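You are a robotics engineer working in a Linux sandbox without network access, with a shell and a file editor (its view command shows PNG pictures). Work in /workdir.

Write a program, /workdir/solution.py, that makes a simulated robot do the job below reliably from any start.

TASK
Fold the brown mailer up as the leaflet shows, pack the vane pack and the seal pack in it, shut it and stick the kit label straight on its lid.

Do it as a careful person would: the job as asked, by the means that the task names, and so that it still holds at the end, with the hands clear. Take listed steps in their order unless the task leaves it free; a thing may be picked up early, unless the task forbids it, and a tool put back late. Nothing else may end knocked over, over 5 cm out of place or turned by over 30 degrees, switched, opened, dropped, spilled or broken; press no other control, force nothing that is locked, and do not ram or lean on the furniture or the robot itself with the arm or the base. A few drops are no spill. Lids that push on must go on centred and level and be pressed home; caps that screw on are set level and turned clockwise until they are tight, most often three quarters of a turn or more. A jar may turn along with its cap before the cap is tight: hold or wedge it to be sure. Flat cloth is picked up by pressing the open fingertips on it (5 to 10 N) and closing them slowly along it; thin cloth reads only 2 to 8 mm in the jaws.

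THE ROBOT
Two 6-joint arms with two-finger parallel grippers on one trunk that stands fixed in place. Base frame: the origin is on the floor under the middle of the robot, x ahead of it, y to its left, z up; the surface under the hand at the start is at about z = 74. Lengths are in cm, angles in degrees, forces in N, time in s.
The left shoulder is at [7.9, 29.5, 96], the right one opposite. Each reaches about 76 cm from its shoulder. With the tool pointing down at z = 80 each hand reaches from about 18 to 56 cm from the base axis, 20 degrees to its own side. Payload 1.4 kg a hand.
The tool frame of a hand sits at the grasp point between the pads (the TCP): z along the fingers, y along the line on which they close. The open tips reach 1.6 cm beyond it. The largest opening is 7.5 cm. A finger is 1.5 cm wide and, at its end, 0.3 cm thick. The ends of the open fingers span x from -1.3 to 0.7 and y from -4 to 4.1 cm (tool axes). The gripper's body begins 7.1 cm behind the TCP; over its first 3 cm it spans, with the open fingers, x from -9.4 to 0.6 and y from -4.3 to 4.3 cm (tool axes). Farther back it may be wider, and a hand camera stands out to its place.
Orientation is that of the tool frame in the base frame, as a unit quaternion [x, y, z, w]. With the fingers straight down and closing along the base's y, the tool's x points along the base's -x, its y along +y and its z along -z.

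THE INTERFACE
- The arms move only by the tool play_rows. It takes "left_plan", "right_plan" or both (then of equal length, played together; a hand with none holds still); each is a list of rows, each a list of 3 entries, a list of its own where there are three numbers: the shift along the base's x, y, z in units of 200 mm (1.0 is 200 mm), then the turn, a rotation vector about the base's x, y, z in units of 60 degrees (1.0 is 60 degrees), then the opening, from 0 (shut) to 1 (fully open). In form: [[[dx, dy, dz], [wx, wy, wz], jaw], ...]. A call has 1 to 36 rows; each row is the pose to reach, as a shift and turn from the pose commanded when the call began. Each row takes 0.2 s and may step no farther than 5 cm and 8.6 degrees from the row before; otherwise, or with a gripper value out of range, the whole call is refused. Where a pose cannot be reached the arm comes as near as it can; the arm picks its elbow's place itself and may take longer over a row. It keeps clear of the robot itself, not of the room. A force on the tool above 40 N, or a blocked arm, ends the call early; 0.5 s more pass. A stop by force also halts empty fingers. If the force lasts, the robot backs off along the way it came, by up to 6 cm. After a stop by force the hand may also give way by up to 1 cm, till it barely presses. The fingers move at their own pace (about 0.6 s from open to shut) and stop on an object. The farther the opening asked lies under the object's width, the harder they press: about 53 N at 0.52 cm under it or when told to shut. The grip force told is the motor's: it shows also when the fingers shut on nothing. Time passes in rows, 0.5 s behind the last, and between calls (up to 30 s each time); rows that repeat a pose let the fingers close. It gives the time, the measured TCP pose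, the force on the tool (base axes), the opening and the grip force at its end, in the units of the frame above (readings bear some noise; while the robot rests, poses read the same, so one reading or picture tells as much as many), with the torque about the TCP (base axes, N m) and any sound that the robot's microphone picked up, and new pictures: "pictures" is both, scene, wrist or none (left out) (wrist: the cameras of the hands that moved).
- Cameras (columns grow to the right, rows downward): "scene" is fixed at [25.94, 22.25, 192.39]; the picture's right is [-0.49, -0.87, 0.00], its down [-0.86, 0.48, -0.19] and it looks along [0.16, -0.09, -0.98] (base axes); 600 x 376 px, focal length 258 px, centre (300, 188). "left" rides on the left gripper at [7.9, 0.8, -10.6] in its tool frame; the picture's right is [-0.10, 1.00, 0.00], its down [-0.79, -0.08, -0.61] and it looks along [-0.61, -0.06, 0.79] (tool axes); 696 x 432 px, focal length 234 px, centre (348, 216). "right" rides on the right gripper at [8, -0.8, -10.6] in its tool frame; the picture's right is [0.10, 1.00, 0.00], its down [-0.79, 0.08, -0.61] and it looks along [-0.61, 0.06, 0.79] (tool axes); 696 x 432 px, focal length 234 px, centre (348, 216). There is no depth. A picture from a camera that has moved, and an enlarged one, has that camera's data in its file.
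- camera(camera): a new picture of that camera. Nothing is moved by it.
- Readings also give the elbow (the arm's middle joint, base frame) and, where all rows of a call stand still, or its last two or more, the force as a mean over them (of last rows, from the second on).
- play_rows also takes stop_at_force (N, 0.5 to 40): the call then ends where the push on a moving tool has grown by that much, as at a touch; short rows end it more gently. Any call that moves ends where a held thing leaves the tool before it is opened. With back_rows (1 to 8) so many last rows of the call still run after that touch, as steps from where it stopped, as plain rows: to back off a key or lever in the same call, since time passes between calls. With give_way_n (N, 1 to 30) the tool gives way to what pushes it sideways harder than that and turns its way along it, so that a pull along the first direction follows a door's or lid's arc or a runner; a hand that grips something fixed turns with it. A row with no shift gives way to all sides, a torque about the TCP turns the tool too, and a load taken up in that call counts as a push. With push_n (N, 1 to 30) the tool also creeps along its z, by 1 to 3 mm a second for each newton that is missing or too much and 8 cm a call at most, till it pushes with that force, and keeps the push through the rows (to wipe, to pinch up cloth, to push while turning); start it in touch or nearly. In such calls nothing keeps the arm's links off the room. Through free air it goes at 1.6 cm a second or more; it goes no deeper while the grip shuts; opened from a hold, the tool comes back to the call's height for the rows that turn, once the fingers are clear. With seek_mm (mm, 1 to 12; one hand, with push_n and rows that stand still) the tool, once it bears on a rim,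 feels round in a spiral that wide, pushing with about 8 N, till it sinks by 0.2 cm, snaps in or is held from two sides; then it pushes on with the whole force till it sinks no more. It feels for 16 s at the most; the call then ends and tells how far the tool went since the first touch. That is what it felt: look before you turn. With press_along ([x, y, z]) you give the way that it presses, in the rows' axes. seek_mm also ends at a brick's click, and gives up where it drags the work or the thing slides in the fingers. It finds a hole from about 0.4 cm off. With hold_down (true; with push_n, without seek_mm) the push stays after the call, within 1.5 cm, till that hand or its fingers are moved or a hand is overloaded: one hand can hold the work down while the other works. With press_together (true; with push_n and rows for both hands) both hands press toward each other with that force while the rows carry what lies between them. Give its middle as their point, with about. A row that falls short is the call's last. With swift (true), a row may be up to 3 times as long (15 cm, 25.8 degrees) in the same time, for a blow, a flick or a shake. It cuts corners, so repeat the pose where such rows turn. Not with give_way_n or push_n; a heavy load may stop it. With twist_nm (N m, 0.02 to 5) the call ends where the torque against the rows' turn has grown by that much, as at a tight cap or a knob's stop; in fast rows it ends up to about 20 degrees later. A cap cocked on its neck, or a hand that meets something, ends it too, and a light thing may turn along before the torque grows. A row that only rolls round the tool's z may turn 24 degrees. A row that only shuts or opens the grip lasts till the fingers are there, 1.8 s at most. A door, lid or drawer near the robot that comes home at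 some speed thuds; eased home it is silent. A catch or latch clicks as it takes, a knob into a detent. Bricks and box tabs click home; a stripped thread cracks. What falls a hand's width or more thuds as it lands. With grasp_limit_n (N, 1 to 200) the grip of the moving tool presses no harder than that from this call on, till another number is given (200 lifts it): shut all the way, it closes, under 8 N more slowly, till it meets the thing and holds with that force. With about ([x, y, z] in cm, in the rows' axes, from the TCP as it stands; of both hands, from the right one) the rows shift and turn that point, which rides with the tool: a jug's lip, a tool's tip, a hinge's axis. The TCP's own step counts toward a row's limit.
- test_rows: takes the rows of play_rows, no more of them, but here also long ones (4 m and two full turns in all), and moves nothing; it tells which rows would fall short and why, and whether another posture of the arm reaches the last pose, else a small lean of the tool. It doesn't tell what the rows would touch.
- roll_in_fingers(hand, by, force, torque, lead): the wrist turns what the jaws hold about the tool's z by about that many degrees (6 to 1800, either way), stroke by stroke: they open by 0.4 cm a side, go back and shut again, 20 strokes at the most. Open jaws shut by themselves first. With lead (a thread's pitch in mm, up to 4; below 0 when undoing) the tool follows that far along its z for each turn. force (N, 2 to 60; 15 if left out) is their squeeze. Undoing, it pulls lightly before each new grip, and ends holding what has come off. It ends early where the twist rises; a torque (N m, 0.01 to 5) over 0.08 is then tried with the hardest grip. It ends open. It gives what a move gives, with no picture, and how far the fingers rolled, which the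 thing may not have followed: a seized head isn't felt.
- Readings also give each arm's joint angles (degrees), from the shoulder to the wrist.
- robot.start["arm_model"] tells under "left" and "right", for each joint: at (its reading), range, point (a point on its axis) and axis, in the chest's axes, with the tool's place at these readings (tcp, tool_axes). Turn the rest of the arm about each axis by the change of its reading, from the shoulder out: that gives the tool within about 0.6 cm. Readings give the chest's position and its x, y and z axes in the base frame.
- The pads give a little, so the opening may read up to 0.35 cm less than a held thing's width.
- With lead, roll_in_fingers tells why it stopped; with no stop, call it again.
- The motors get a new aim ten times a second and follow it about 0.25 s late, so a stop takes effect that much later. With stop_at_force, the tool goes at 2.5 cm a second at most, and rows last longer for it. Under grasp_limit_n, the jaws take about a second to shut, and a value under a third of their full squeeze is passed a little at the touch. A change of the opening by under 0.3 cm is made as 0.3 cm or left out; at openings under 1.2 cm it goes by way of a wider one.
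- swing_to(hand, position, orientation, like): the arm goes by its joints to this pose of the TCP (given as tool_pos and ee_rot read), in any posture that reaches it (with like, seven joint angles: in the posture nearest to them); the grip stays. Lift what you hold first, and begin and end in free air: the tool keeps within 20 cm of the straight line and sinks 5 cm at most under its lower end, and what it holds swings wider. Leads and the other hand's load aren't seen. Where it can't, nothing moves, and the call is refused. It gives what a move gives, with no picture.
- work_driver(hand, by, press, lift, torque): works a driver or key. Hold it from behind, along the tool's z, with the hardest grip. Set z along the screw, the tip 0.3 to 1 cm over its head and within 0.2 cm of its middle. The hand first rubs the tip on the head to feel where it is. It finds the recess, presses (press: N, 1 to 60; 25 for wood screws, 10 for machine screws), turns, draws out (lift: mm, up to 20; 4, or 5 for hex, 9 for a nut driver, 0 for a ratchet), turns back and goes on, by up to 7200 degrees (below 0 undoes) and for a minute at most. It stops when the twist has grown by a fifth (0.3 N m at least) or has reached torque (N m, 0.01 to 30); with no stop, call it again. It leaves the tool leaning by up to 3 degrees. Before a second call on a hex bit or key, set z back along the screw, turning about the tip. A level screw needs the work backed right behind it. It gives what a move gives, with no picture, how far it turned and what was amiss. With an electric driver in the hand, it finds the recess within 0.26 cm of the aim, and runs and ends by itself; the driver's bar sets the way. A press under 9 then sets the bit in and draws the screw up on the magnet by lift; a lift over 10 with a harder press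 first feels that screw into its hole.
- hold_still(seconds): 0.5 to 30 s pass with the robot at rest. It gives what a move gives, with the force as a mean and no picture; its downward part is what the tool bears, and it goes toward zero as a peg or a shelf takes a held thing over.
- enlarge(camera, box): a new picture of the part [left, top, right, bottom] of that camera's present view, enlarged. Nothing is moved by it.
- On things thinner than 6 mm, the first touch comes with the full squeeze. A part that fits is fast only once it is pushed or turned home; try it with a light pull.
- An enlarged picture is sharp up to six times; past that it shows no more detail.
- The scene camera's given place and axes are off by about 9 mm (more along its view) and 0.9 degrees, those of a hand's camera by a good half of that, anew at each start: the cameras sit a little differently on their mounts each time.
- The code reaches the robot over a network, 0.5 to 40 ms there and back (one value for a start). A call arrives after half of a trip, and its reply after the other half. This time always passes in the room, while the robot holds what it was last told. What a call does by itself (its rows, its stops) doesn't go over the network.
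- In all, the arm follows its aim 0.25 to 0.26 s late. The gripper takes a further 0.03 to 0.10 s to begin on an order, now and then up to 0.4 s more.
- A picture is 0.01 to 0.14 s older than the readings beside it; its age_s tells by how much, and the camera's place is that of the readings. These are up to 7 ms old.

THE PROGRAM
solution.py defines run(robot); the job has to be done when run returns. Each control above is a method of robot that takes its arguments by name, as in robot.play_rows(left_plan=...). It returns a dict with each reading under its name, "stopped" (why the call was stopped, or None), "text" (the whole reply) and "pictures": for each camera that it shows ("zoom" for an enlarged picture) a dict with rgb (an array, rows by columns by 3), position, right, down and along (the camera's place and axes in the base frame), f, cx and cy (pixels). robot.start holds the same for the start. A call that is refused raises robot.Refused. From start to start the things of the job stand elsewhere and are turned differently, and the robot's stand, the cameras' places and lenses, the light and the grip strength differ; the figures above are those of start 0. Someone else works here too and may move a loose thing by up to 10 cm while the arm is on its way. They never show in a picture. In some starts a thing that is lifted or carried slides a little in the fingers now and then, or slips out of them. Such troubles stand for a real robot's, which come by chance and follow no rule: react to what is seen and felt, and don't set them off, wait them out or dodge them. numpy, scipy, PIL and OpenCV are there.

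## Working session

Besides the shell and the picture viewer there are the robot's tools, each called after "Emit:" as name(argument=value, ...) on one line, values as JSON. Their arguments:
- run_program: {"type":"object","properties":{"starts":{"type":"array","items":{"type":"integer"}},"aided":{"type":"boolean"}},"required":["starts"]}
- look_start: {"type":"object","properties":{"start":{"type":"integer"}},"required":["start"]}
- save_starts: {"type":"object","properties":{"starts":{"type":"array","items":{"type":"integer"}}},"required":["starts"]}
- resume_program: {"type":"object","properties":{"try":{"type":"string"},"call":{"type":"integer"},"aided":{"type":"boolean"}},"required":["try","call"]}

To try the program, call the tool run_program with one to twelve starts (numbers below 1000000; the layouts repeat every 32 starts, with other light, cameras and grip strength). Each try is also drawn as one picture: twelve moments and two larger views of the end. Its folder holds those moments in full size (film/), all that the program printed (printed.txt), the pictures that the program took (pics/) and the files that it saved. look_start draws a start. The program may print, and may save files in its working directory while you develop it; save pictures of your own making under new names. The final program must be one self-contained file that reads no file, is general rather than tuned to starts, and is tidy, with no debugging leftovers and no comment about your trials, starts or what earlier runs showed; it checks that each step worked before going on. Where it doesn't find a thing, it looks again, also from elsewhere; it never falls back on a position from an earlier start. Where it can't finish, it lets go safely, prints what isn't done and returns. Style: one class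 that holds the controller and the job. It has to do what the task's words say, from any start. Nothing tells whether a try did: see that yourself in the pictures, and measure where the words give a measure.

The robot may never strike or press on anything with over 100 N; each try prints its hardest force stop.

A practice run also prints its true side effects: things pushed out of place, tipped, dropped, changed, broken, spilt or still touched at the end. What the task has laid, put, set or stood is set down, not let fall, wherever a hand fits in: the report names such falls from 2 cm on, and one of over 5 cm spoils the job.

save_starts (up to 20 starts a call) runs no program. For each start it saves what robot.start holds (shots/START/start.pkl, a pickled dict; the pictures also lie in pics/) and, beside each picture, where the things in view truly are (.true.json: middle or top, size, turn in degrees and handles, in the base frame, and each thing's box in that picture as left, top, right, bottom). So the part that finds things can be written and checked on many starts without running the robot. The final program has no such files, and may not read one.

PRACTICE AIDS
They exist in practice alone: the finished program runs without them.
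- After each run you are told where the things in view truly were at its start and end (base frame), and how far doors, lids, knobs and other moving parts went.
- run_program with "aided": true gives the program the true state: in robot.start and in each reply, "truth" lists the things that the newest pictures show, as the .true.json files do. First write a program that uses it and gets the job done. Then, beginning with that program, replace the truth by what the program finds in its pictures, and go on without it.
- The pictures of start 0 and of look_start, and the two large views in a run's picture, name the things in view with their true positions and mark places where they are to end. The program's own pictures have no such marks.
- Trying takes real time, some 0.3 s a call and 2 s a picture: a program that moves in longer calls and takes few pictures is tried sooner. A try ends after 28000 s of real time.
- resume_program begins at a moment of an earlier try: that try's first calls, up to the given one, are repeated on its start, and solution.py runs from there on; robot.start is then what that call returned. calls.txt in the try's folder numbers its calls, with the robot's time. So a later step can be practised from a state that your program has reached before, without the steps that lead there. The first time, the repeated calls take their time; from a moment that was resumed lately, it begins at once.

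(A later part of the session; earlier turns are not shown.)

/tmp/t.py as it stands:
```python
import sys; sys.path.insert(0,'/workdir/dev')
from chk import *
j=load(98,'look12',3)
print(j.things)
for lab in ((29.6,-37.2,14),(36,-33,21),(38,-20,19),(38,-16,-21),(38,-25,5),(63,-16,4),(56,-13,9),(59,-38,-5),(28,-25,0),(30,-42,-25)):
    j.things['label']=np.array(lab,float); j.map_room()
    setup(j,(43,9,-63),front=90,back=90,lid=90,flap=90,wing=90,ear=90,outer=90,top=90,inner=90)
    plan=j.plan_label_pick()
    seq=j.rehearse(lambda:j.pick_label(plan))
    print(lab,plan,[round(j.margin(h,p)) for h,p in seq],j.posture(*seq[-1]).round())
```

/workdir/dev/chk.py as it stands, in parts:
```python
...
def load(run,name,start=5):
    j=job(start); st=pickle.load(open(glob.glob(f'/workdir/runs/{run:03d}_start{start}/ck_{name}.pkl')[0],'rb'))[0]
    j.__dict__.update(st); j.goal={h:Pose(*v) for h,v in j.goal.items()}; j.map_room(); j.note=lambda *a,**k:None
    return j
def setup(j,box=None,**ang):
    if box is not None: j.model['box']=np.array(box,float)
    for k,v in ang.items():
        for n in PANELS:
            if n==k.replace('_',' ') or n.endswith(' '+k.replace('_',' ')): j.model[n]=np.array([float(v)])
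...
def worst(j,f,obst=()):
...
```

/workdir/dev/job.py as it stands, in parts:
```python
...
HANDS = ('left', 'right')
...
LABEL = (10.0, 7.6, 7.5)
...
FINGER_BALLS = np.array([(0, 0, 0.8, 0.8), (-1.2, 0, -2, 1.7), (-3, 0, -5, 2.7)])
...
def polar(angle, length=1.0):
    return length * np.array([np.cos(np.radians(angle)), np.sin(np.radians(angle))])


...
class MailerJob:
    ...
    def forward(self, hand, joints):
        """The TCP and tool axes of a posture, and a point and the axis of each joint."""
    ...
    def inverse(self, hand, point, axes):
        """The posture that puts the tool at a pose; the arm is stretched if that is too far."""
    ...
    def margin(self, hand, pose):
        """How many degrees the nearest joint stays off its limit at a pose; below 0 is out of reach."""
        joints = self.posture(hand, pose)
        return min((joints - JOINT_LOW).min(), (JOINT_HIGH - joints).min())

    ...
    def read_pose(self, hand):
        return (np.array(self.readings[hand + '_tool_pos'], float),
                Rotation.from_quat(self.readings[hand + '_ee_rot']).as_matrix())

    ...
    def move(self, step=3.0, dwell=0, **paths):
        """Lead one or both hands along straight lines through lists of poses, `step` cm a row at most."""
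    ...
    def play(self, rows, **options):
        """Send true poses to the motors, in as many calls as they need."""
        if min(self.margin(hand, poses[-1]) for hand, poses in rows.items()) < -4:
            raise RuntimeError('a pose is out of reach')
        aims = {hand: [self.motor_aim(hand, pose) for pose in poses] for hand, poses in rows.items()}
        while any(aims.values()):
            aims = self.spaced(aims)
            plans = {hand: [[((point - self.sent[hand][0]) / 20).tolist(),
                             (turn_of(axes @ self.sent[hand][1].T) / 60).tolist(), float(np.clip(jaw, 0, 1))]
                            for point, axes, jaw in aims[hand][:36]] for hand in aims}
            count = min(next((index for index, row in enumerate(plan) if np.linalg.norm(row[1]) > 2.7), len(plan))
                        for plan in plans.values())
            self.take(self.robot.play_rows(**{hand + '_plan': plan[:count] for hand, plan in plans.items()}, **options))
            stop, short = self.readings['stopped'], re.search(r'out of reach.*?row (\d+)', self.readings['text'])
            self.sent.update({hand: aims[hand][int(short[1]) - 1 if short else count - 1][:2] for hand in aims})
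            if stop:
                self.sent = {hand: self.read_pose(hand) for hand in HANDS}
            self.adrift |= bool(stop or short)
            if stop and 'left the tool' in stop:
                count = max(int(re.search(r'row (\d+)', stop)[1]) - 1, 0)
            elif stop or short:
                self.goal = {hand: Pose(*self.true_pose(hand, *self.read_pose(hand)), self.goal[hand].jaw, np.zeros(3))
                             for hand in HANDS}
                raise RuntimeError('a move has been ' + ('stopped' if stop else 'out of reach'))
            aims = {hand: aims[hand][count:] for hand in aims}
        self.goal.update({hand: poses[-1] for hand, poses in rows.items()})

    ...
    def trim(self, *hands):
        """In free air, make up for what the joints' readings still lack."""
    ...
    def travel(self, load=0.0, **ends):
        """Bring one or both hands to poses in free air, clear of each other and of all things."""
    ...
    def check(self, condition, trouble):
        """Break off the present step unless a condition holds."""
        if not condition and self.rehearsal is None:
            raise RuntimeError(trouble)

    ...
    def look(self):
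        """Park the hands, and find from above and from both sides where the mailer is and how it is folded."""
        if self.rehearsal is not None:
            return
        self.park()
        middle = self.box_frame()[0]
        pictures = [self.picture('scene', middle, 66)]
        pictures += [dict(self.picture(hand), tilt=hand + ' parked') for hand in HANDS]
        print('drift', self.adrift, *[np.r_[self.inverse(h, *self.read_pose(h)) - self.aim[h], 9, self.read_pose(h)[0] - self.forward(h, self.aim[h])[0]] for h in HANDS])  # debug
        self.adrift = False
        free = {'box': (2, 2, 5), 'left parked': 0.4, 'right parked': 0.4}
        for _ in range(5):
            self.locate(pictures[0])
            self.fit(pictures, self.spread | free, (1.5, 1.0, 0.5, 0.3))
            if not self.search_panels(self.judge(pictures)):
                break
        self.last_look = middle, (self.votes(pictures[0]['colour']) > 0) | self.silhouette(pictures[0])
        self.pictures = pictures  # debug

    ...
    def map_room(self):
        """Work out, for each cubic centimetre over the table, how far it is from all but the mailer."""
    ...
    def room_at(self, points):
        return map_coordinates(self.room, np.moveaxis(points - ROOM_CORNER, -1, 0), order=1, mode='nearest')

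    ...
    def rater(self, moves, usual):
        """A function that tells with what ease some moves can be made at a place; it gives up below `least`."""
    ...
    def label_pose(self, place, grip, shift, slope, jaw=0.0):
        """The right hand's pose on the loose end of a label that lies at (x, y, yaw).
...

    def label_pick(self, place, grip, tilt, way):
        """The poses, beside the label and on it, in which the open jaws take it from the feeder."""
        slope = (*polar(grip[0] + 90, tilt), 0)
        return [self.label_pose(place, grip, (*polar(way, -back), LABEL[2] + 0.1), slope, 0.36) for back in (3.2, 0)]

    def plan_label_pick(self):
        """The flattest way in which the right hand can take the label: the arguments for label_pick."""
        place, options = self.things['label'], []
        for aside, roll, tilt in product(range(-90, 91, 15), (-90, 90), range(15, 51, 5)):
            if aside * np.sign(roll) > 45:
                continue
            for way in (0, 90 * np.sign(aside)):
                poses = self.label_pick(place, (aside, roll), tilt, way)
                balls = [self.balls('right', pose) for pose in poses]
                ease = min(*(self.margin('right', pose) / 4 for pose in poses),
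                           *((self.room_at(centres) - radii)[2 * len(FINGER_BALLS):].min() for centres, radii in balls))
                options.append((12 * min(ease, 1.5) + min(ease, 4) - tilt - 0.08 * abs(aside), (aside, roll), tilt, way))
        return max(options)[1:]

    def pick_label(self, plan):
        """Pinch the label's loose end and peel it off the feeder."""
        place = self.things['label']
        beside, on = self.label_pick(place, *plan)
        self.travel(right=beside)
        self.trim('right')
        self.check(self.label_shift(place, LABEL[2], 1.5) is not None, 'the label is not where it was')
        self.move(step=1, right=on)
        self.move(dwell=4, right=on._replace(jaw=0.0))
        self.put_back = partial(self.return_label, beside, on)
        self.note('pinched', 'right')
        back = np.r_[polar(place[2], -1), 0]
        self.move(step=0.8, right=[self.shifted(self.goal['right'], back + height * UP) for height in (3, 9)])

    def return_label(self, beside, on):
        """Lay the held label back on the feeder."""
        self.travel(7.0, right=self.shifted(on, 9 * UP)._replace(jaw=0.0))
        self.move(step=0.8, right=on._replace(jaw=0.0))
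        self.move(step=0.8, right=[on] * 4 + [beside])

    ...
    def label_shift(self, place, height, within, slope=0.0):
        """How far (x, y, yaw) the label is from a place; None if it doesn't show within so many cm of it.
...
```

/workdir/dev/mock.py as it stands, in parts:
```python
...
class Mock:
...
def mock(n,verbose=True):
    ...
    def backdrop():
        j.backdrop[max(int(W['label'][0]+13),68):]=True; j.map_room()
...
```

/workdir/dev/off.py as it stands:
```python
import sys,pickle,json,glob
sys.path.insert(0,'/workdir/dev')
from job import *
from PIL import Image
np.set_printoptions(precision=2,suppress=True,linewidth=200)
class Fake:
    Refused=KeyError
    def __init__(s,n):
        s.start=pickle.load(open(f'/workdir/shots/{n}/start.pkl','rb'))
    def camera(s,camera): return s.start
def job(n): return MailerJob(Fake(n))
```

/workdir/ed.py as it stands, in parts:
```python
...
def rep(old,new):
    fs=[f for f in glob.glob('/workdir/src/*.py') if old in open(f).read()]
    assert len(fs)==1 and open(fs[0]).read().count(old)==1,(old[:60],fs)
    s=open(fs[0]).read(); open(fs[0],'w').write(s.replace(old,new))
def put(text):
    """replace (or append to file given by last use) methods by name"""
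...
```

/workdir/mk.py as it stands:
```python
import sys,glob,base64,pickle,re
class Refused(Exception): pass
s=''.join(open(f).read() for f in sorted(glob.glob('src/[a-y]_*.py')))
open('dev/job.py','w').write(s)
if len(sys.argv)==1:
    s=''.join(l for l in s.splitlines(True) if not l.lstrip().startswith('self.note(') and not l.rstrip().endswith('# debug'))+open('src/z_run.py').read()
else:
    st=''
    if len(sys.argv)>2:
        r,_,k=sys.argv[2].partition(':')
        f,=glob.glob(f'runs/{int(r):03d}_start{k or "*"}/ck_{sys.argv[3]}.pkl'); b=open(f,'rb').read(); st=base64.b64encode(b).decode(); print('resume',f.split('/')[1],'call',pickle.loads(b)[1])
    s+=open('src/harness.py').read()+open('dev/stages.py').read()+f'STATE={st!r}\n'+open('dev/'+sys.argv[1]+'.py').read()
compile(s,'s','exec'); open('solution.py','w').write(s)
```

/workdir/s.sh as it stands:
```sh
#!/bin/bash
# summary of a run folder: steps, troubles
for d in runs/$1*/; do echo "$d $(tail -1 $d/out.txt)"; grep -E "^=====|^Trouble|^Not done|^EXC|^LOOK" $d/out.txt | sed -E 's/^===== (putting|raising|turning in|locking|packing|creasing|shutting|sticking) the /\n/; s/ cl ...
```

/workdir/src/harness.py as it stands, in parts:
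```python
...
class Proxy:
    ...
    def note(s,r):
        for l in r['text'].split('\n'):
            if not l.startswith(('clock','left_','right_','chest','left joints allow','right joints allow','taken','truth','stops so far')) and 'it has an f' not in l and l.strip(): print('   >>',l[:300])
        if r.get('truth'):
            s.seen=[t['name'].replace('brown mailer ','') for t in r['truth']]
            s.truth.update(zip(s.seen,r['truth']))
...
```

```bash
cd /workdir && cat > /tmp/e.py <<'E'
from ed import *
put('''    def label_pick(self, place, grip, tilt, way):
        """The poses in which the jaws take the label from the feeder: beside it, on it, and two that peel it off."""
        slope = (*polar(grip[0] + 90, tilt), 0)
        return [self.label_pose(place, grip, (*shift, LABEL[2] + height), slope, jaw) for shift, height, jaw in
                ((polar(way, -3.2), 0.1, 0.36), ((0, 0), 0.1, 0.36), ((-1, 0), 3, 0.0), ((-0.5, 0), 8, 0.0))]

    def plan_label_pick(self):
        """The flattest way in which the right hand can take the label: the arguments for label_pick."""
        place, options = self.things['label'], []
        for aside, roll, tilt in product(range(-90, 91, 15), (-90, 90), range(15, 51, 5)):
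            if aside * np.sign(roll) > 45:
                continue
            for way in (0, 90 * np.sign(aside)):
                poses = self.label_pick(place, (aside, roll), tilt, way)
                balls = [self.balls('right', pose) for pose in poses[:2]]
                ease = min(*(self.margin('right', pose) / 4 for pose in poses[:3]), self.margin('right', poses[3]) / 3 + 1,
                           *((self.room_at(centres) - radii)[2 * len(FINGER_BALLS):].min() for centres, radii in balls))
                options.append((12 * min(ease, 1.5) + min(ease, 4) - tilt - 0.08 * abs(aside), (aside, roll), tilt, way))
        return max(options)[1:]

    def pick_label(self, plan):
        """Pinch the label's loose end and peel it off the feeder."""
        place = self.things['label']
        beside, on, *peeled = self.label_pick(place, *plan)
        self.travel(right=beside)
        self.trim('right')
        self.check(self.label_shift(place, LABEL[2], 1.5) is not None, 'the label is not where it was')
        self.move(step=1, right=on)
        self.move(dwell=4, right=on._replace(jaw=0.0))
        self.put_back = partial(self.return_label, beside, on, peeled)
        self.note('pinched', 'right')
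        self.move(step=0.8, right=peeled)

    def return_label(self, beside, on, peeled):
        """Lay the held label back on the feeder."""
        self.travel(7.0, right=peeled[1])
        self.move(step=0.8, right=[peeled[0], on._replace(jaw=0.0)] + [on] * 4 + [beside])
''')
E
PYTHONPATH=. python /tmp/e.py; python mk.py; cat >> /tmp/t.py <<'E'
    r=j.rater(partial(j.stick_label,plan[0]),np.array((43,9,-18-plan[0][0]),float)); print('    stick',round(r(np.array((43,9,-18-plan[0][0]),float)),1), worst(j,lambda:j.pick_label(plan)))
E
python /tmp/t.py
```

```text
{'label': array([ 29.8, -37.4,  15. ]), 'seal pack': array([27.75, 54.15, -0.5 ]), 'vane pack': array([39.63, 54.13,  0.  ])}
(29.6, -37.2, 14) ((45, 90), 25, np.int64(90)) [7, 14, 14, 8, 0] [-59.  35. 106.  86. -53. -51.]
    stick 6.2 margin -0.4 r[ 36 -37  16] | room -1.8 r[ 37 -37   8]g1 | table 6.9 r[ 40 -38   8]motor
(36, -33, 21) ((45, 90), 25, np.int64(90)) [11, 19, 19, 13, 5] [-43.  37. 100.  81. -59. -39.]
    stick 4.1 margin 5.2 r[ 36 -30  16] | room -1.8 r[ 36 -29   8]g1 | table 7.6 r[ 39 -29   8]motor
(38, -20, 19) ((45, 90), 15, np.int64(90)) [11, 11, 11, 11, 11] [-24.  21. 132.  21. -75.   9.]
    stick -0.7 margin 10.7 r[ 25 -23  10] | room -1.8 r[ 25 -22   8]g1 | table 6.3 r[ 29 -22   8]body
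(38, -16, -21) ((-15, -90), 15, np.int64(-90)) [13, 12, 12, 13, 13] [ 60.  41. 100.  63.  73.  23.]
    stick 1.7 margin 12.2 r[ 16 -16   8] | room -1.7 r[ 16 -16   8]f1 | table 5.9 r[ 14 -14   8]motor
(38, -25, 5) ((45, 90), 15, np.int64(90)) [11, 12, 12, 11, 12] [-34.  14. 144.   3. -74.  22.]
    stick 1.3 margin 10.7 r[ 32 -25   8] | room -1.8 r[ 29 -24   8]g1 | table 6.3 r[ 32 -25   8]body
(63, -16, 4) ((0, -90), 15, 0) [18, 24, 24, 26, 32] [ 25.  38. 120. -50.  20. -84.]
    stick 2.8 margin 18.1 r[29  0  8] | room -1.9 r[30  3  8]f1 | table 6.3 r[29  0  8]body
(56, -13, 9) ((-15, -90), 15, 0) [24, 28, 28, 31, 41] [ 40.  36. 123. -45.  44. -74.]
    stick 1.7 margin 23.8 r[21 -4  8] | room -1.7 r[22 -1  8]f1 | table 6.3 r[21 -4  8]body
(59, -38, -5) ((15, 90), 15, np.int64(90)) [27, 23, 23, 26, 36] [-28.  35. 126. -50. -37.  79.]
    stick 5.8 margin 22.7 r[ 49 -11   8] | room -1.8 r[ 49 -11   8]g1 | table 6.3 r[ 52 -13   8]body
(28, -25, 0) ((90, -90), 15, np.int64(90)) [7, 11, 11, 9, -2] [-47.  32. 133.  88. -42. 104.]
    stick -8.6 margin -1.9 r[ 24 -34  16] | room -5.4 r[ 24 -34  10]fin | table 2.6 r[ 27 -35   8]motor
(30, -42, -25) ((-75, 90), 15, np.int64(-90)) [7, 6, 6, 7, -1] [  25.   33.  127.   87.   52. -110.]
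    stick 4.7 margin -1.2 r[ 35 -35  16] | room -1.8 r[ 35 -35   8]g1 | table 2.7 r[ 33 -33   8]motor
```

```bash
cd /workdir && cat > /tmp/e.py <<'E'
from ed import *
rep("self.adrift |= bool(stop or short)","self.adrift |= bool(short)")
rep("""        print('drift', self.adrift, *[np.r_[self.inverse(h, *self.read_pose(h)) - self.aim[h], 9, self.read_pose(h)[0] - self.forward(h, self.aim[h])[0]] for h in HANDS])  # debug
        self.adrift = False
""","""        if self.adrift:
            self.sent, self.adrift = {hand: self.read_pose(hand) for hand in HANDS}, False
""")
E
PYTHONPATH=. python /tmp/e.py; python mk.py; export OMP_NUM_THREADS=1 OPENBLAS_NUM_THREADS=1; cat > m.sh <<'E'
#!/bin/bash
export OMP_NUM_THREADS=1 OPENBLAS_NUM_THREADS=1
echo $@ | tr ' ' '\n' | xargs -P 2 -I{} sh -c 'python dev/mock.py q {} > /tmp/mock_{}.txt 2>&1'
E
cat > ms.sh <<'E'
#!/bin/bash
for i in $@; do echo "$i: $(grep -E '^place' /tmp/mock_$i.txt | tr -d '[].' | tr -s ' ' | sed 's/place//' | tr '\n' '|') $(grep -E '^Trouble|^Not|Error' /tmp/mock_$i.txt | sort | uniq -c | cut -c1-150) $(tail -1 /tmp/mock_$i.txt)"; done
E
chmod +x m.sh ms.sh; time ./m.sh 1 8; ./ms.sh 1 8
```

```text
1:  37 8 6 21| 49 10 -78 23| 43 14 -84 21| 43 22 -90 24| 37 24 -72 01| 43 5 -90 61| 37 4 -96 26| 41 0 -90 09| 39 6 -90 24| 43 15 -75 23|  start 1 clock 962 calls 405
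8:  39 6 12 09| 45 14 -78 21| 41 22 -90 22| 37 24 -78 -05| 43 5 -90 45| 37 6 -96 23| 35 12 -72 12| 39 8 -90 22| 43 11 -3 22|  start 8 clock 962 calls 412
real	1m55.008s
user	2m32.525s
sys	0m17.578s
```

```bash
cd /workdir && cat > /tmp/t.py <<'E'
import sys; sys.path.insert(0,'/workdir/dev')
from chk import *
j=load(98,'look12',3)
j.backdrop[:]=False; j.backdrop[68:]=True
for lab in ((38,-20,19),(38,-16,-21),(33,-14,0),(45,-13,-20)):
    j.things['label']=np.array(lab,float); j.map_room()
    setup(j,(41,0,-90),front=90,back=88,lid=0,flap=14,wing=0,ear=90,outer=0,top=0,inner=0,left_outer=90,left_top=90,left_inner=90)
    for nm,f,ang in (('side',partial(j.fold_side,'right'),90),('ears',partial(j.turn_in_ears,'right'),-15)):
        setup(j,(41,0,-90),right_front_ear=ang,right_back_ear=ang)
        r=j.rater(f,np.array((41,0,-90.)))
        res=[]
        for yaw in range(-135,-44,9):
            best=(-9,)
            for x in range(31,54,2):
                for y in range(6,37,2):
                    e=r(np.array((x,y,yaw),float),best[0])
                    if e>best[0]: best=(e,x,y,yaw)
            res.append(best)
        print(lab,nm,*[f'{e:.1f}@{x},{y},{w}' for e,x,y,w in res])
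        e,*b=max(res); setup(j,b); print('    ',worst(j,f))
E
time python /tmp/t.py
```

```text
(38, -20, 19) side -5.5@49,8,-135 -2.5@49,8,-126 -2.4@43,14,-117 -2.0@39,18,-108 -1.6@39,22,-99 -0.7@37,24,-90 -0.0@31,24,-81 0.3@33,26,-72 -0.2@35,24,-63 -3.8@35,16,-54 -3.8@37,14,-45
     margin 9.7 l[-9 -6  8] | room 0.3 r[23  0  1]wrist | table 2.8 r[15  0  1]cam | gap 7.0 r[8 0 2]fin/motor
(38, -20, 19) ears -5.3@47,6,-135 -3.4@49,10,-126 -2.1@53,12,-117 -0.1@53,16,-108 1.4@49,20,-99 2.2@41,22,-90 2.7@37,22,-81 0.7@33,18,-72 -3.8@33,8,-63 -3.8@35,10,-54 -4.0@35,32,-45
     margin 8.2 r[ 9 10  4] | room 2.9 r[ 15 -11   3]cam | table 0.7 r[6 3 1]cam | gap 13.2 l[-6 -6  4]f1/f1
(38, -16, -21) side -5.5@49,8,-135 -3.3@47,10,-126 -2.5@43,12,-117 -2.2@39,12,-108 -2.6@33,18,-99 -2.3@33,24,-90 -0.6@33,26,-81 0.2@33,26,-72 -0.9@35,24,-63 -3.8@35,18,-54 -3.8@37,14,-45
     margin 9.7 l[-9 -6  8] | room 0.2 r[19  0  1]wrist | table 2.8 r[15  0  1]cam | gap 7.0 r[8 0 2]fin/motor
(38, -16, -21) ears -5.3@47,8,-135 -3.5@51,10,-126 -2.1@53,14,-117 0.1@53,16,-108 1.4@49,20,-99 2.1@41,22,-90 2.4@37,22,-81 0.7@33,18,-72 -3.8@33,10,-63 -3.8@35,12,-54 -4.0@35,32,-45
     margin 8.2 r[ 9 10  4] | room 2.4 r[14 -7  1]wrist | table 0.7 r[6 3 1]cam | gap 13.2 l[-6 -6  4]f1/f1
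(33, -14, 0) side -5.5@49,8,-135 -4.9@45,12,-126 -4.1@53,18,-117 -3.5@37,20,-108 -3.2@33,22,-99 -3.2@31,22,-90 -2.4@31,26,-81 -1.9@31,26,-72 -1.4@33,26,-63 -3.8@35,20,-54 -3.8@37,14,-45
     margin 7.4 r[8 0 5] | room -1.4 l[-9 -6  8]cam | table 2.8 r[15  0  1]cam | gap 7.4 r[8 0 5]fin/body
(33, -14, 0) ears -5.5@47,8,-135 -3.7@51,10,-126 -2.1@53,14,-117 -0.3@53,16,-108 0.8@49,20,-99 1.0@41,24,-90 0.9@35,24,-81 -0.8@33,18,-72 -3.8@33,14,-63 -3.8@35,14,-54 -4.0@35,32,-45
     margin 2.9 l[-9 -6  8] | room 1.4 r[13  4  1]wrist | table 0.7 r[6 3 1]cam | gap 12.4 l[-6 -6  4]f1/f1
(45, -13, -20) side -5.5@49,8,-135 -2.8@47,8,-126 -1.2@45,12,-117 0.0@41,14,-108 1.0@37,14,-99 0.9@33,12,-90 -0.9@31,10,-81 -1.5@31,26,-72 -1.4@33,26,-63 -3.8@35,18,-54 -3.9@39,20,-45
     margin 13.5 l[-9 -6  8] | room 1.0 r[19  0  1]fa1 | table 2.8 r[15  0  1]cam | gap 5.2 r[8 0 2]fin/motor
(45, -13, -20) ears -4.8@47,6,-135 -4.9@51,12,-126 -3.1@53,16,-117 -1.6@53,20,-108 -0.1@47,22,-99 0.5@41,24,-90 0.9@35,24,-81 -0.8@33,18,-72 -3.8@33,12,-63 -3.8@35,12,-54 -4.0@35,32,-45
     margin 7.5 l[-9 -6  8] | room 0.9 r[ 15 -11   3]cam | table 0.7 r[6 3 1]cam | gap 13.1 l[-6 -6  4]f1/f1
real	4m39.388s
user	4m3.096s
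sys	0m0.507s
```

```bash
cd /workdir && rm -rf /tmp/src_108 && cp -r src /tmp/src_108 && python mk.py x22
```

```text
(no output)
```

Emit:
run_program(starts=[1,8,12,13], aided=true)

```text
start 1: the program ran to its end; ended at 40 s after 36 calls; force stops 0; side effects: none; picture: runs/108_start1/film.png
truly, at the start (base frame, cm): brown mailer middle [45.1, 13.5, 74.1], turned -56.0 degrees; vane pack middle [35.9, 47.1, 74.9], turned 18.0 degrees; brown mailer inside top [45.4, 13.7, 74.3], turned -56.0 degrees; seal pack middle [46.4, 50.1, 74.8], turned -76.0 degrees; kit label middle [37.8, -20.1, 81.5], turned -71.0 degrees; brown mailer left inner wall middle [33.7, 30.1, 74.1], turned to 0.0 degrees (shut 90.0, open 0.0); brown mailer left wall top middle [35.7, 27.2, 74.1], turned to 0.0 degrees (shut 90.0, open 0.0); brown mailer left outer wall middle [37.7, 24.3, 74.1], turned to 0.0 degrees (shut 90.0, open 0.0); brown mailer left back ear middle [45.9, 28.8, 74.1], turned to 0.0 degrees (shut 90.0, open 0.0); brown mailer left front ear middle [30.6, 18.3, 74.1], turned to -0.0 degrees (shut 90.0, open 0.0); label feeder middle [40.9, -19.0, 77.7], turned -71.0 degrees; brown mailer left lid wing middle [54.3, 33.2, 74.1], turned to 0.0 degrees (shut 90.0, open 0.0); brown mailer back wall middle [52.9, 18.8, 74.1], turned to -0.0 degrees (shut 90.0, open 0.0); brown mailer front wall middle [37.4, 8.2, 74.1], turned to 0.0 degrees (shut 90.0, open 0.0); brown mailer lid middle [60.5, 24.0, 74.1], turned to -0.0 degrees (shut 90.0, open 0.0); brown mailer tuck flap middle [67.8, 29.0, 74.1], turned to -0.0 degrees (shut 90.0, open 0.0)
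truly, at the end (base frame, cm): brown mailer middle [45.1, 13.5, 74.1], turned -56.0 degrees; vane pack middle [35.9, 47.1, 74.9], turned 18.0 degrees; brown mailer inside top [45.4, 13.7, 74.3], turned -56.0 degrees; seal pack middle [46.4, 50.1, 74.8], turned -76.0 degrees; kit label middle [37.8, -20.1, 81.5], turned -71.0 degrees; brown mailer left inner wall middle [33.7, 30.1, 74.1], turned to 0.0 degrees (shut 90.0, open 0.0); brown mailer left wall top middle [35.7, 27.2, 74.1], turned to 0.0 degrees (shut 90.0, open 0.0); brown mailer left outer wall middle [37.7, 24.3, 74.1], turned to 0.0 degrees (shut 90.0, open 0.0); brown mailer left back ear middle [45.9, 28.8, 74.1], turned to 0.0 degrees (shut 90.0, open 0.0); label feeder middle [40.9, -19.0, 77.7], turned -71.0 degrees; brown mailer left front ear middle [30.6, 18.3, 74.1], turned to -0.0 degrees (shut 90.0, open 0.0); brown mailer left lid wing middle [54.3, 33.2, 74.1], turned to 0.0 degrees (shut 90.0, open 0.0); brown mailer back wall middle [52.9, 18.8, 74.1], turned to -0.0 degrees (shut 90.0, open 0.0); brown mailer front wall middle [37.4, 8.2, 74.1], turned to 0.0 degrees (shut 90.0, open 0.0); brown mailer lid middle [60.5, 24.0, 74.1], turned to -0.0 degrees (shut 90.0, open 0.0)
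truly, parts that move: brown mailer left inner wall turns from 90 (shut) to 0 (open) degrees: 0 at the start, 0 to 0 on the way, 0 at the end; brown mailer left wall top turns from 90 (shut) to 0 (open) degrees: 0 at the start, 0 to 0 on the way, 0 at the end; brown mailer left outer wall turns from 90 (shut) to 0 (open) degrees: 0 at the start, 0 to 0 on the way, 0 at the end; brown mailer left back ear turns from 90 (shut) to 0 (open) degrees: 0 at the start, 0 to 0 on the way, 0 at the end; brown mailer left front ear turns from 90 (shut) to 0 (open) degrees: -0 at the start, -0 to -0 on the way, -0 at the end; brown mailer left lid wing turns from 90 (shut) to 0 (open) degrees: 0 at the start, 0 to 0 on the way, 0 at the end; brown mailer back wall turns from 90 (shut) to 0 (open) degrees: -0 at the start, -0 to -0 on the way, -0 at the end; brown mailer front wall turns from 90 (shut) to 0 (open) degrees: 0 at the start, 0 to 0 on the way, 0 at the end

start 8: the program ran to its end; ended at 1776 s after 986 calls; force stops 0; side effects: none; picture: runs/108_start8/film.png
truly, at the start (base frame, cm): brown mailer middle [43.8, 7.1, 74.1], turned -4.0 degrees; vane pack middle [26.2, 28.6, 74.9], turned -146.0 degrees; brown mailer inside top [43.9, 7.5, 74.3], turned -4.0 degrees; seal pack middle [40.2, 48.1, 74.8], turned -45.0 degrees; kit label middle [37.5, -16.1, 81.5], turned -111.0 degrees; brown mailer left front ear middle [30.9, -1.2, 74.1], turned to -0.0 degrees (shut 90.0, open 0.0); brown mailer left lid wing middle [34.1, 26.6, 74.1], turned to 0.0 degrees (shut 90.0, open 0.0); brown mailer left wall top middle [27.2, 8.3, 74.1], turned to 0.0 degrees (shut 90.0, open 0.0); brown mailer left outer wall middle [30.8, 8.1,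 74.1], turned to 0.0 degrees (shut 90.0, open 0.0); brown mailer left inner wall middle [23.7, 8.6, 74.1], turned to 0.0 degrees (shut 90.0, open 0.0); brown mailer tuck flap middle [45.9, 34.5, 74.1], turned to -0.0 degrees (shut 90.0, open 0.0); brown mailer lid middle [45.2, 25.7, 74.1], turned to -0.0 degrees (shut 90.0, open 0.0); brown mailer front wall middle [43.2, -2.3, 74.1], turned to 0.0 degrees (shut 90.0, open 0.0); label feeder middle [40.6, -17.3, 77.7], turned -111.0 degrees; brown mailer left back ear middle [32.3, 17.2, 74.1], turned to 0.0 degrees (shut 90.0, open 0.0); brown mailer back wall middle [44.5, 16.5, 74.1], turned to -0.0 degrees (shut 90.0, open 0.0)
truly, at the end (base frame, cm): brown mailer middle [43.2, 9.4, 74.1], turned 1.0 degrees; kit label middle [45.6, 9.7, 80.6], turned 0.0 degrees; label feeder middle [40.6, -17.3, 77.7], turned -111.0 degrees; brown mailer back wall middle [43.1, 15.5, 77.4], turned to 91.2 degrees (shut 90.0, open 0.0); brown mailer left wall top middle [33.7, 9.2, 80.7], turned to 90.4 degrees (shut 90.0, open 0.0); brown mailer left lid wing middle [34.9, 9.3, 78.0], turned to 98.2 degrees (shut 90.0, open 0.0); brown mailer left outer wall middle [33.4, 9.2, 77.4], turned to 89.6 degrees (shut 90.0, open 0.0); brown mailer left inner wall middle [34.1, 9.2, 77.4], turned to 89.0 degrees (shut 90.0, open 0.0); brown mailer lid middle [43.2, 9.4, 80.4], turned to 91.1 degrees (shut 90.0, open 0.0); brown mailer right wall top middle [52.8, 9.5, 80.7], turned to 84.6 degrees (shut 90.0, open 0.0); brown mailer right lid wing middle [51.6, 9.5, 78.0], turned to 98.9 degrees (shut 90.0, open 0.0)
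truly, parts that move: brown mailer left front ear turns from 90 (shut) to 0 (open) degrees: -0 at the start, -52.3 to 172 on the way, 89.5 at the end; brown mailer left lid wing turns from 90 (shut) to 0 (open) degrees: 0 at the start, 0 to 172 on the way, 98.2 at the end; brown mailer left wall top turns from 90 (shut) to 0 (open) degrees: 0 at the start, 0 to 97.6 on the way, 90.4 at the end; brown mailer left outer wall turns from 90 (shut) to 0 (open) degrees: 0 at the start, 0 to 90.4 on the way, 89.6 at the end; brown mailer left inner wall turns from 90 (shut) to 0 (open) degrees: 0 at the start, -0.1 to 110.3 on the way, 89 at the end; brown mailer tuck flap turns from 90 (shut) to 0 (open) degrees: -0 at the start, -0 to 115.2 on the way, 88.6 at the end; brown mailer lid turns from 90 (shut) to 0 (open) degrees: -0 at the start, -43.1 to 91.5 on the way, 91.1 at the end; brown mailer front wall turns from 90 (shut) to 0 (open) degrees: 0 at the start, 0 to 153.1 on the way, 89.2 at the end

start 12: the program ran to its end; ended at 1536 s after 868 calls; force stops 1, the hardest at 40 N; side effects: none; picture: runs/108_start12/film.png
truly, at the start (base frame, cm): brown mailer middle [40.5, 12.7, 74.1], turned 106.0 degrees; vane pack middle [61.4, 30.2, 74.9], turned 91.0 degrees; brown mailer inside top [40.1, 12.6, 74.3], turned 106.0 degrees; seal pack middle [43.7, 44.6, 74.8], turned -40.0 degrees; kit label middle [38.1, -24.8, 81.5], turned -85.0 degrees; brown mailer left lid wing middle [25.6, -3.1, 74.1], turned to 0.0 degrees (shut 90.0, open 0.0); brown mailer left back ear middle [35.0, -1.6, 74.1], turned to 0.0 degrees (shut 90.0, open 0.0); brown mailer lid middle [22.6, 7.6, 74.1], turned to -0.0 degrees (shut 90.0, open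 0.0); brown mailer back wall middle [31.5, 10.2, 74.1], turned to -0.0 degrees (shut 90.0, open 0.0); brown mailer tuck flap middle [14.1, 5.2, 74.1], turned to -0.0 degrees (shut 90.0, open 0.0); brown mailer left outer wall middle [44.1, 0.1, 74.1], turned to 0.0 degrees (shut 90.0, open 0.0); brown mailer left wall top middle [45.1, -3.3, 74.1], turned to 0.0 degrees (shut 90.0, open 0.0); brown mailer left inner wall middle [46.1, -6.7, 74.1], turned to 0.0 degrees (shut 90.0, open 0.0); label feeder middle [41.4, -24.5, 77.7], turned -85.0 degrees; brown mailer right lid wing middle [19.5, 18.3, 74.1], turned to 0.0 degrees (shut 90.0, open 0.0); brown mailer right back ear middle [28.2, 22.0, 74.1], turned to 0.0 degrees (shut 90.0, open 0.0)
truly, at the end (base frame, cm): brown mailer middle [43.5, 13.3, 74.1], turned -70.0 degrees; kit label middle [44.1, 11.7, 80.6], turned -68.0 degrees; brown mailer left wall top middle [40.2, 22.2, 80.7], turned to 86.5 degrees (shut 90.0, open 0.0); label feeder middle [41.4, -24.5, 77.7], turned -85.0 degrees; brown mailer left outer wall middle [40.1, 22.5, 77.4], turned to 89.6 degrees (shut 90.0, open 0.0); brown mailer left inner wall middle [40.3, 21.8, 77.5], turned to 92.9 degrees (shut 90.0, open 0.0); brown mailer left lid wing middle [40.6, 21.1, 78.0], turned to 98.7 degrees (shut 90.0, open 0.0); brown mailer lid middle [43.5, 13.3, 80.4], turned to 91.0 degrees (shut 90.0, open 0.0); brown mailer front wall middle [37.7, 11.1, 77.4], turned to 89.2 degrees (shut 90.0, open 0.0); brown mailer tuck flap middle [38.0, 11.2, 77.3], turned to 88.6 degrees (shut 90.0, open 0.0); brown mailer back wall middle [49.2, 15.4, 77.4], turned to 91.2 degrees (shut 90.0, open 0.0)
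truly, parts that move: brown mailer left lid wing turns from 90 (shut) to 0 (open) degrees: 0 at the start, 0 to 172 on the way, 98.7 at the end; brown mailer left back ear turns from 90 (shut) to 0 (open) degrees: 0 at the start, -53.2 to 153.6 on the way, 89.5 at the end; brown mailer lid turns from 90 (shut) to 0 (open) degrees: -0 at the start, -42.4 to 91.5 on the way, 91 at the end; brown mailer back wall turns from 90 (shut) to 0 (open) degrees: -0 at the start, -0 to 153.3 on the way, 91.2 at the end; brown mailer tuck flap turns from 90 (shut) to 0 (open) degrees: -0 at the start, -0.1 to 115.2 on the way, 88.6 at the end; brown mailer left outer wall turns from 90 (shut) to 0 (open) degrees: 0 at the start, -0.1 to 90.4 on the way, 89.6 at the end; brown mailer left wall top turns from 90 (shut) to 0 (open) degrees: 0 at the start, 0 to 88.2 on the way, 86.5 at the end; brown mailer left inner wall turns from 90 (shut) to 0 (open) degrees: 0 at the start, 0 to 109.6 on the way, 92.9 at the end

start 13: the program ran to its end; ended at 1428 s after 813 calls; force stops 0; side effects: none; picture: runs/108_start13/film.png
truly, at the start (base frame, cm): brown mailer middle [29.0, 14.0, 74.1], turned -84.0 degrees; vane pack middle [50.4, 36.4, 74.9], turned 33.0 degrees; brown mailer inside top [29.4, 14.0, 74.3], turned -84.0 degrees; seal pack middle [38.8, 51.7, 74.8], turned -45.0 degrees; kit label middle [56.1, -12.7, 81.5], turned -81.0 degrees; brown mailer left inner wall middle [26.8, 34.1, 74.1], turned to 0.0 degrees (shut 90.0, open 0.0); brown mailer right outer wall middle [30.5, 1.0, 74.1], turned to 0.0 degrees (shut 90.0, open 0.0); brown mailer left wall top middle [27.2, 30.6, 74.1], turned to 0.0 degrees (shut 90.0, open 0.0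); brown mailer right wall top middle [30.8, -2.6, 74.1], turned to 0.0 degrees (shut 90.0, open 0.0); brown mailer right front ear middle [21.1, 0.8, 74.1], turned to -0.0 degrees (shut 90.0, open 0.0); brown mailer left outer wall middle [27.6, 27.0, 74.1], turned to 0.0 degrees (shut 90.0, open 0.0); brown mailer right inner wall middle [31.2, -6.1, 74.1], turned to 0.0 degrees (shut 90.0, open 0.0); brown mailer left front ear middle [18.5, 25.1, 74.1], turned to -0.0 degrees (shut 90.0, open 0.0); brown mailer right back ear middle [39.6, 2.8, 74.1], turned to 0.0 degrees (shut 90.0, open 0.0); brown mailer left back ear middle [36.9, 27.2, 74.1], turned to 0.0 degrees (shut 90.0, open 0.0); brown mailer front wall middle [19.7, 13.0, 74.1], turned to 0.0 degrees (shut 90.0, open 0.0)
truly, at the end (base frame, cm): brown mailer middle [43.4, 8.8, 74.1], turned -4.0 degrees; kit label middle [45.4, 8.7, 80.6], turned -6.0 degrees; brown mailer back wall middle [43.8, 14.9, 77.4], turned to 91.2 degrees (shut 90.0, open 0.0); brown mailer left wall top middle [33.9, 9.5, 80.7], turned to 84.2 degrees (shut 90.0, open 0.0); brown mailer left outer wall middle [33.5, 9.5, 77.4], turned to 89.6 degrees (shut 90.0, open 0.0); brown mailer left lid wing middle [35.0, 9.5, 78.0], turned to 98.6 degrees (shut 90.0, open 0.0); brown mailer left inner wall middle [34.2, 9.5, 77.5], turned to 95.1 degrees (shut 90.0, open 0.0); brown mailer lid middle [43.4, 8.8, 80.4], turned to 91.0 degrees (shut 90.0, open 0.0)
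truly, parts that move: brown mailer left inner wall turns from 90 (shut) to 0 (open) degrees: 0 at the start, -0.1 to 110.6 on the way, 95.1 at the end; brown mailer right outer wall turns from 90 (shut) to 0 (open) degrees: 0 at the start, 0 to 90.4 on the way, 89.6 at the end; brown mailer left wall top turns from 90 (shut) to 0 (open) degrees: 0 at the start, 0 to 86.2 on the way, 84.2 at the end; brown mailer right wall top turns from 90 (shut) to 0 (open) degrees: 0 at the start, 0 to 90.2 on the way, 87.8 at the end; brown mailer right front ear turns from 90 (shut) to 0 (open) degrees: -0 at the start, -33.9 to 172 on the way, 89.7 at the end; brown mailer left outer wall turns from 90 (shut) to 0 (open) degrees: 0 at the start, 0 to 90.6 on the way, 89.6 at the end; brown mailer right inner wall turns from 90 (shut) to 0 (open) degrees: 0 at the start, -0.1 to 105.4 on the way, 91.6 at the end; brown mailer left front ear turns from 90 (shut) to 0 (open) degrees: -0 at the start, -33.9 to 172 on the way, 89.6 at the end
```

```bash
cd /workdir && ./s.sh 108
```

```text
runs/108_start1/ real 38 cpu 3
Not done: finding the things, and all after it (a pose is out of reach). 

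runs/108_start12/ real 1980 cpu 156
 seal pack aside @50 L1 | vane pack aside @77 L2 | back wall @115 L3 L4 L5 L6 L7 L8 L9 L10 L11 !a move has been stopped. L12 L13 L14 | front wall @530 L15 L16 | left ears @623 L17 L18 | left side @729 L19 | right ears @803 L20 L21 | right side @909 L22 L23 | vane pack @1006 L24 | seal pack @1037 L25 | flap @1066 L26 L27 | left wing @1140 L28 L29 | right wing @1206 L30 L31 | lid @1276 L32 L33 | label on @1358 L34 L35 L36 

runs/108_start13/ real 1868 cpu 143
 seal pack aside @54 | vane pack aside @55 L1 | back wall @82 L2 L3 L4 L5 L6 L7 L8 L9 L10 | front wall @403 L11 L12 L13 | left ears @522 L14 L15 | left side @626 L16 | right ears @697 L17 L18 | right side @806 L19 | vane pack @878 L20 | seal pack @907 L21 | flap @937 !the mailer has been moved. L22 L23 | left wing @1003 L24 L25 | right wing @1067 L26 L27 | lid @1134 L28 L29 | label on @1220 L30 L31 L32 L33 

runs/108_start8/ real 2397 cpu 195
 seal pack aside @50 L1 | vane pack aside @85 !the vane pack has slipped out of the jaws. L2 L3 | back wall @140 L4 L5 L6 L7 L8 | front wall @385 L9 L10 | left ears @479 L11 L12 | left side @584 L13 | right ears @652 L14 L15 | right side @763 L16 !the right flap does not rise. L17 L18 !the right flap does not rise. L19 L20 L21 L22 | vane pack @1135 L23 | seal pack @1166 L24 | flap @1195 L25 L26 | left wing @1268 L27 L28 | right wing @1334 L29 L30 L31 !the mailer has been moved. L32 L33 | lid @1500 L34 L35 | label on @1587 L36 L37 L38 
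```

```bash
cd /workdir && cat runs/108_start1/out.txt | cut -c1-300; tail -12 runs/108_start1/calls.txt; for s in 8 12 13; do echo == $s; grep -n ">>" runs/108_start$s/out.txt | sed -E 's/; the commanded pose is now the measured one//; s/[0-9]+: +>> //' | sed -E 's/row [0-9]+/row N/' | cut -c1-170 | sort | uniq -c | sort -rn | head -12; done
```

```text
Not done: finding the things, and all after it (a pose is out of reach).
40 #36 END  box [45.1, 13.5] -56.0 tilt 0
real 38 cpu 3
25 26.2 s camera
26 29.5 s play_rows
27 30.5 s hold_still
28 30.5 s camera
29 31.6 s hold_still
30 31.6 s camera
31 33.1 s play_rows
32 34.4 s play_rows
33 35.5 s play_rows
34 36.9 s play_rows
35 40.4 s play_rows
36 40.4 s camera
== 8
      2 the left forearm leant on something, up to 4 N
      2 stopped in row N (left hand): the held thing left the tool
      2 heard: click, click
      1 the left forearm leant on something, up to 5 N
      1 stopped in row N (right hand): the held thing left the tool
== 12
      3 stopped in row N (left hand): the held thing left the tool
      2 heard: click, click
      1 the right wrist leant on something, up to 5 N
      1 the right wrist leant on something, up to 4 N
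      1 stopped in row N (right hand): the held thing left the tool
      1 stopped in row N (left hand): the force on the tool passed its limit at 40 N (the readings are from after the stop)
== 13
      3 the right forearm leant on something, up to 4 N
      3 stopped in row N (left hand): the held thing left the tool
      2 stopped in row N (right hand): the held thing left the tool
      2 heard: click, click
```

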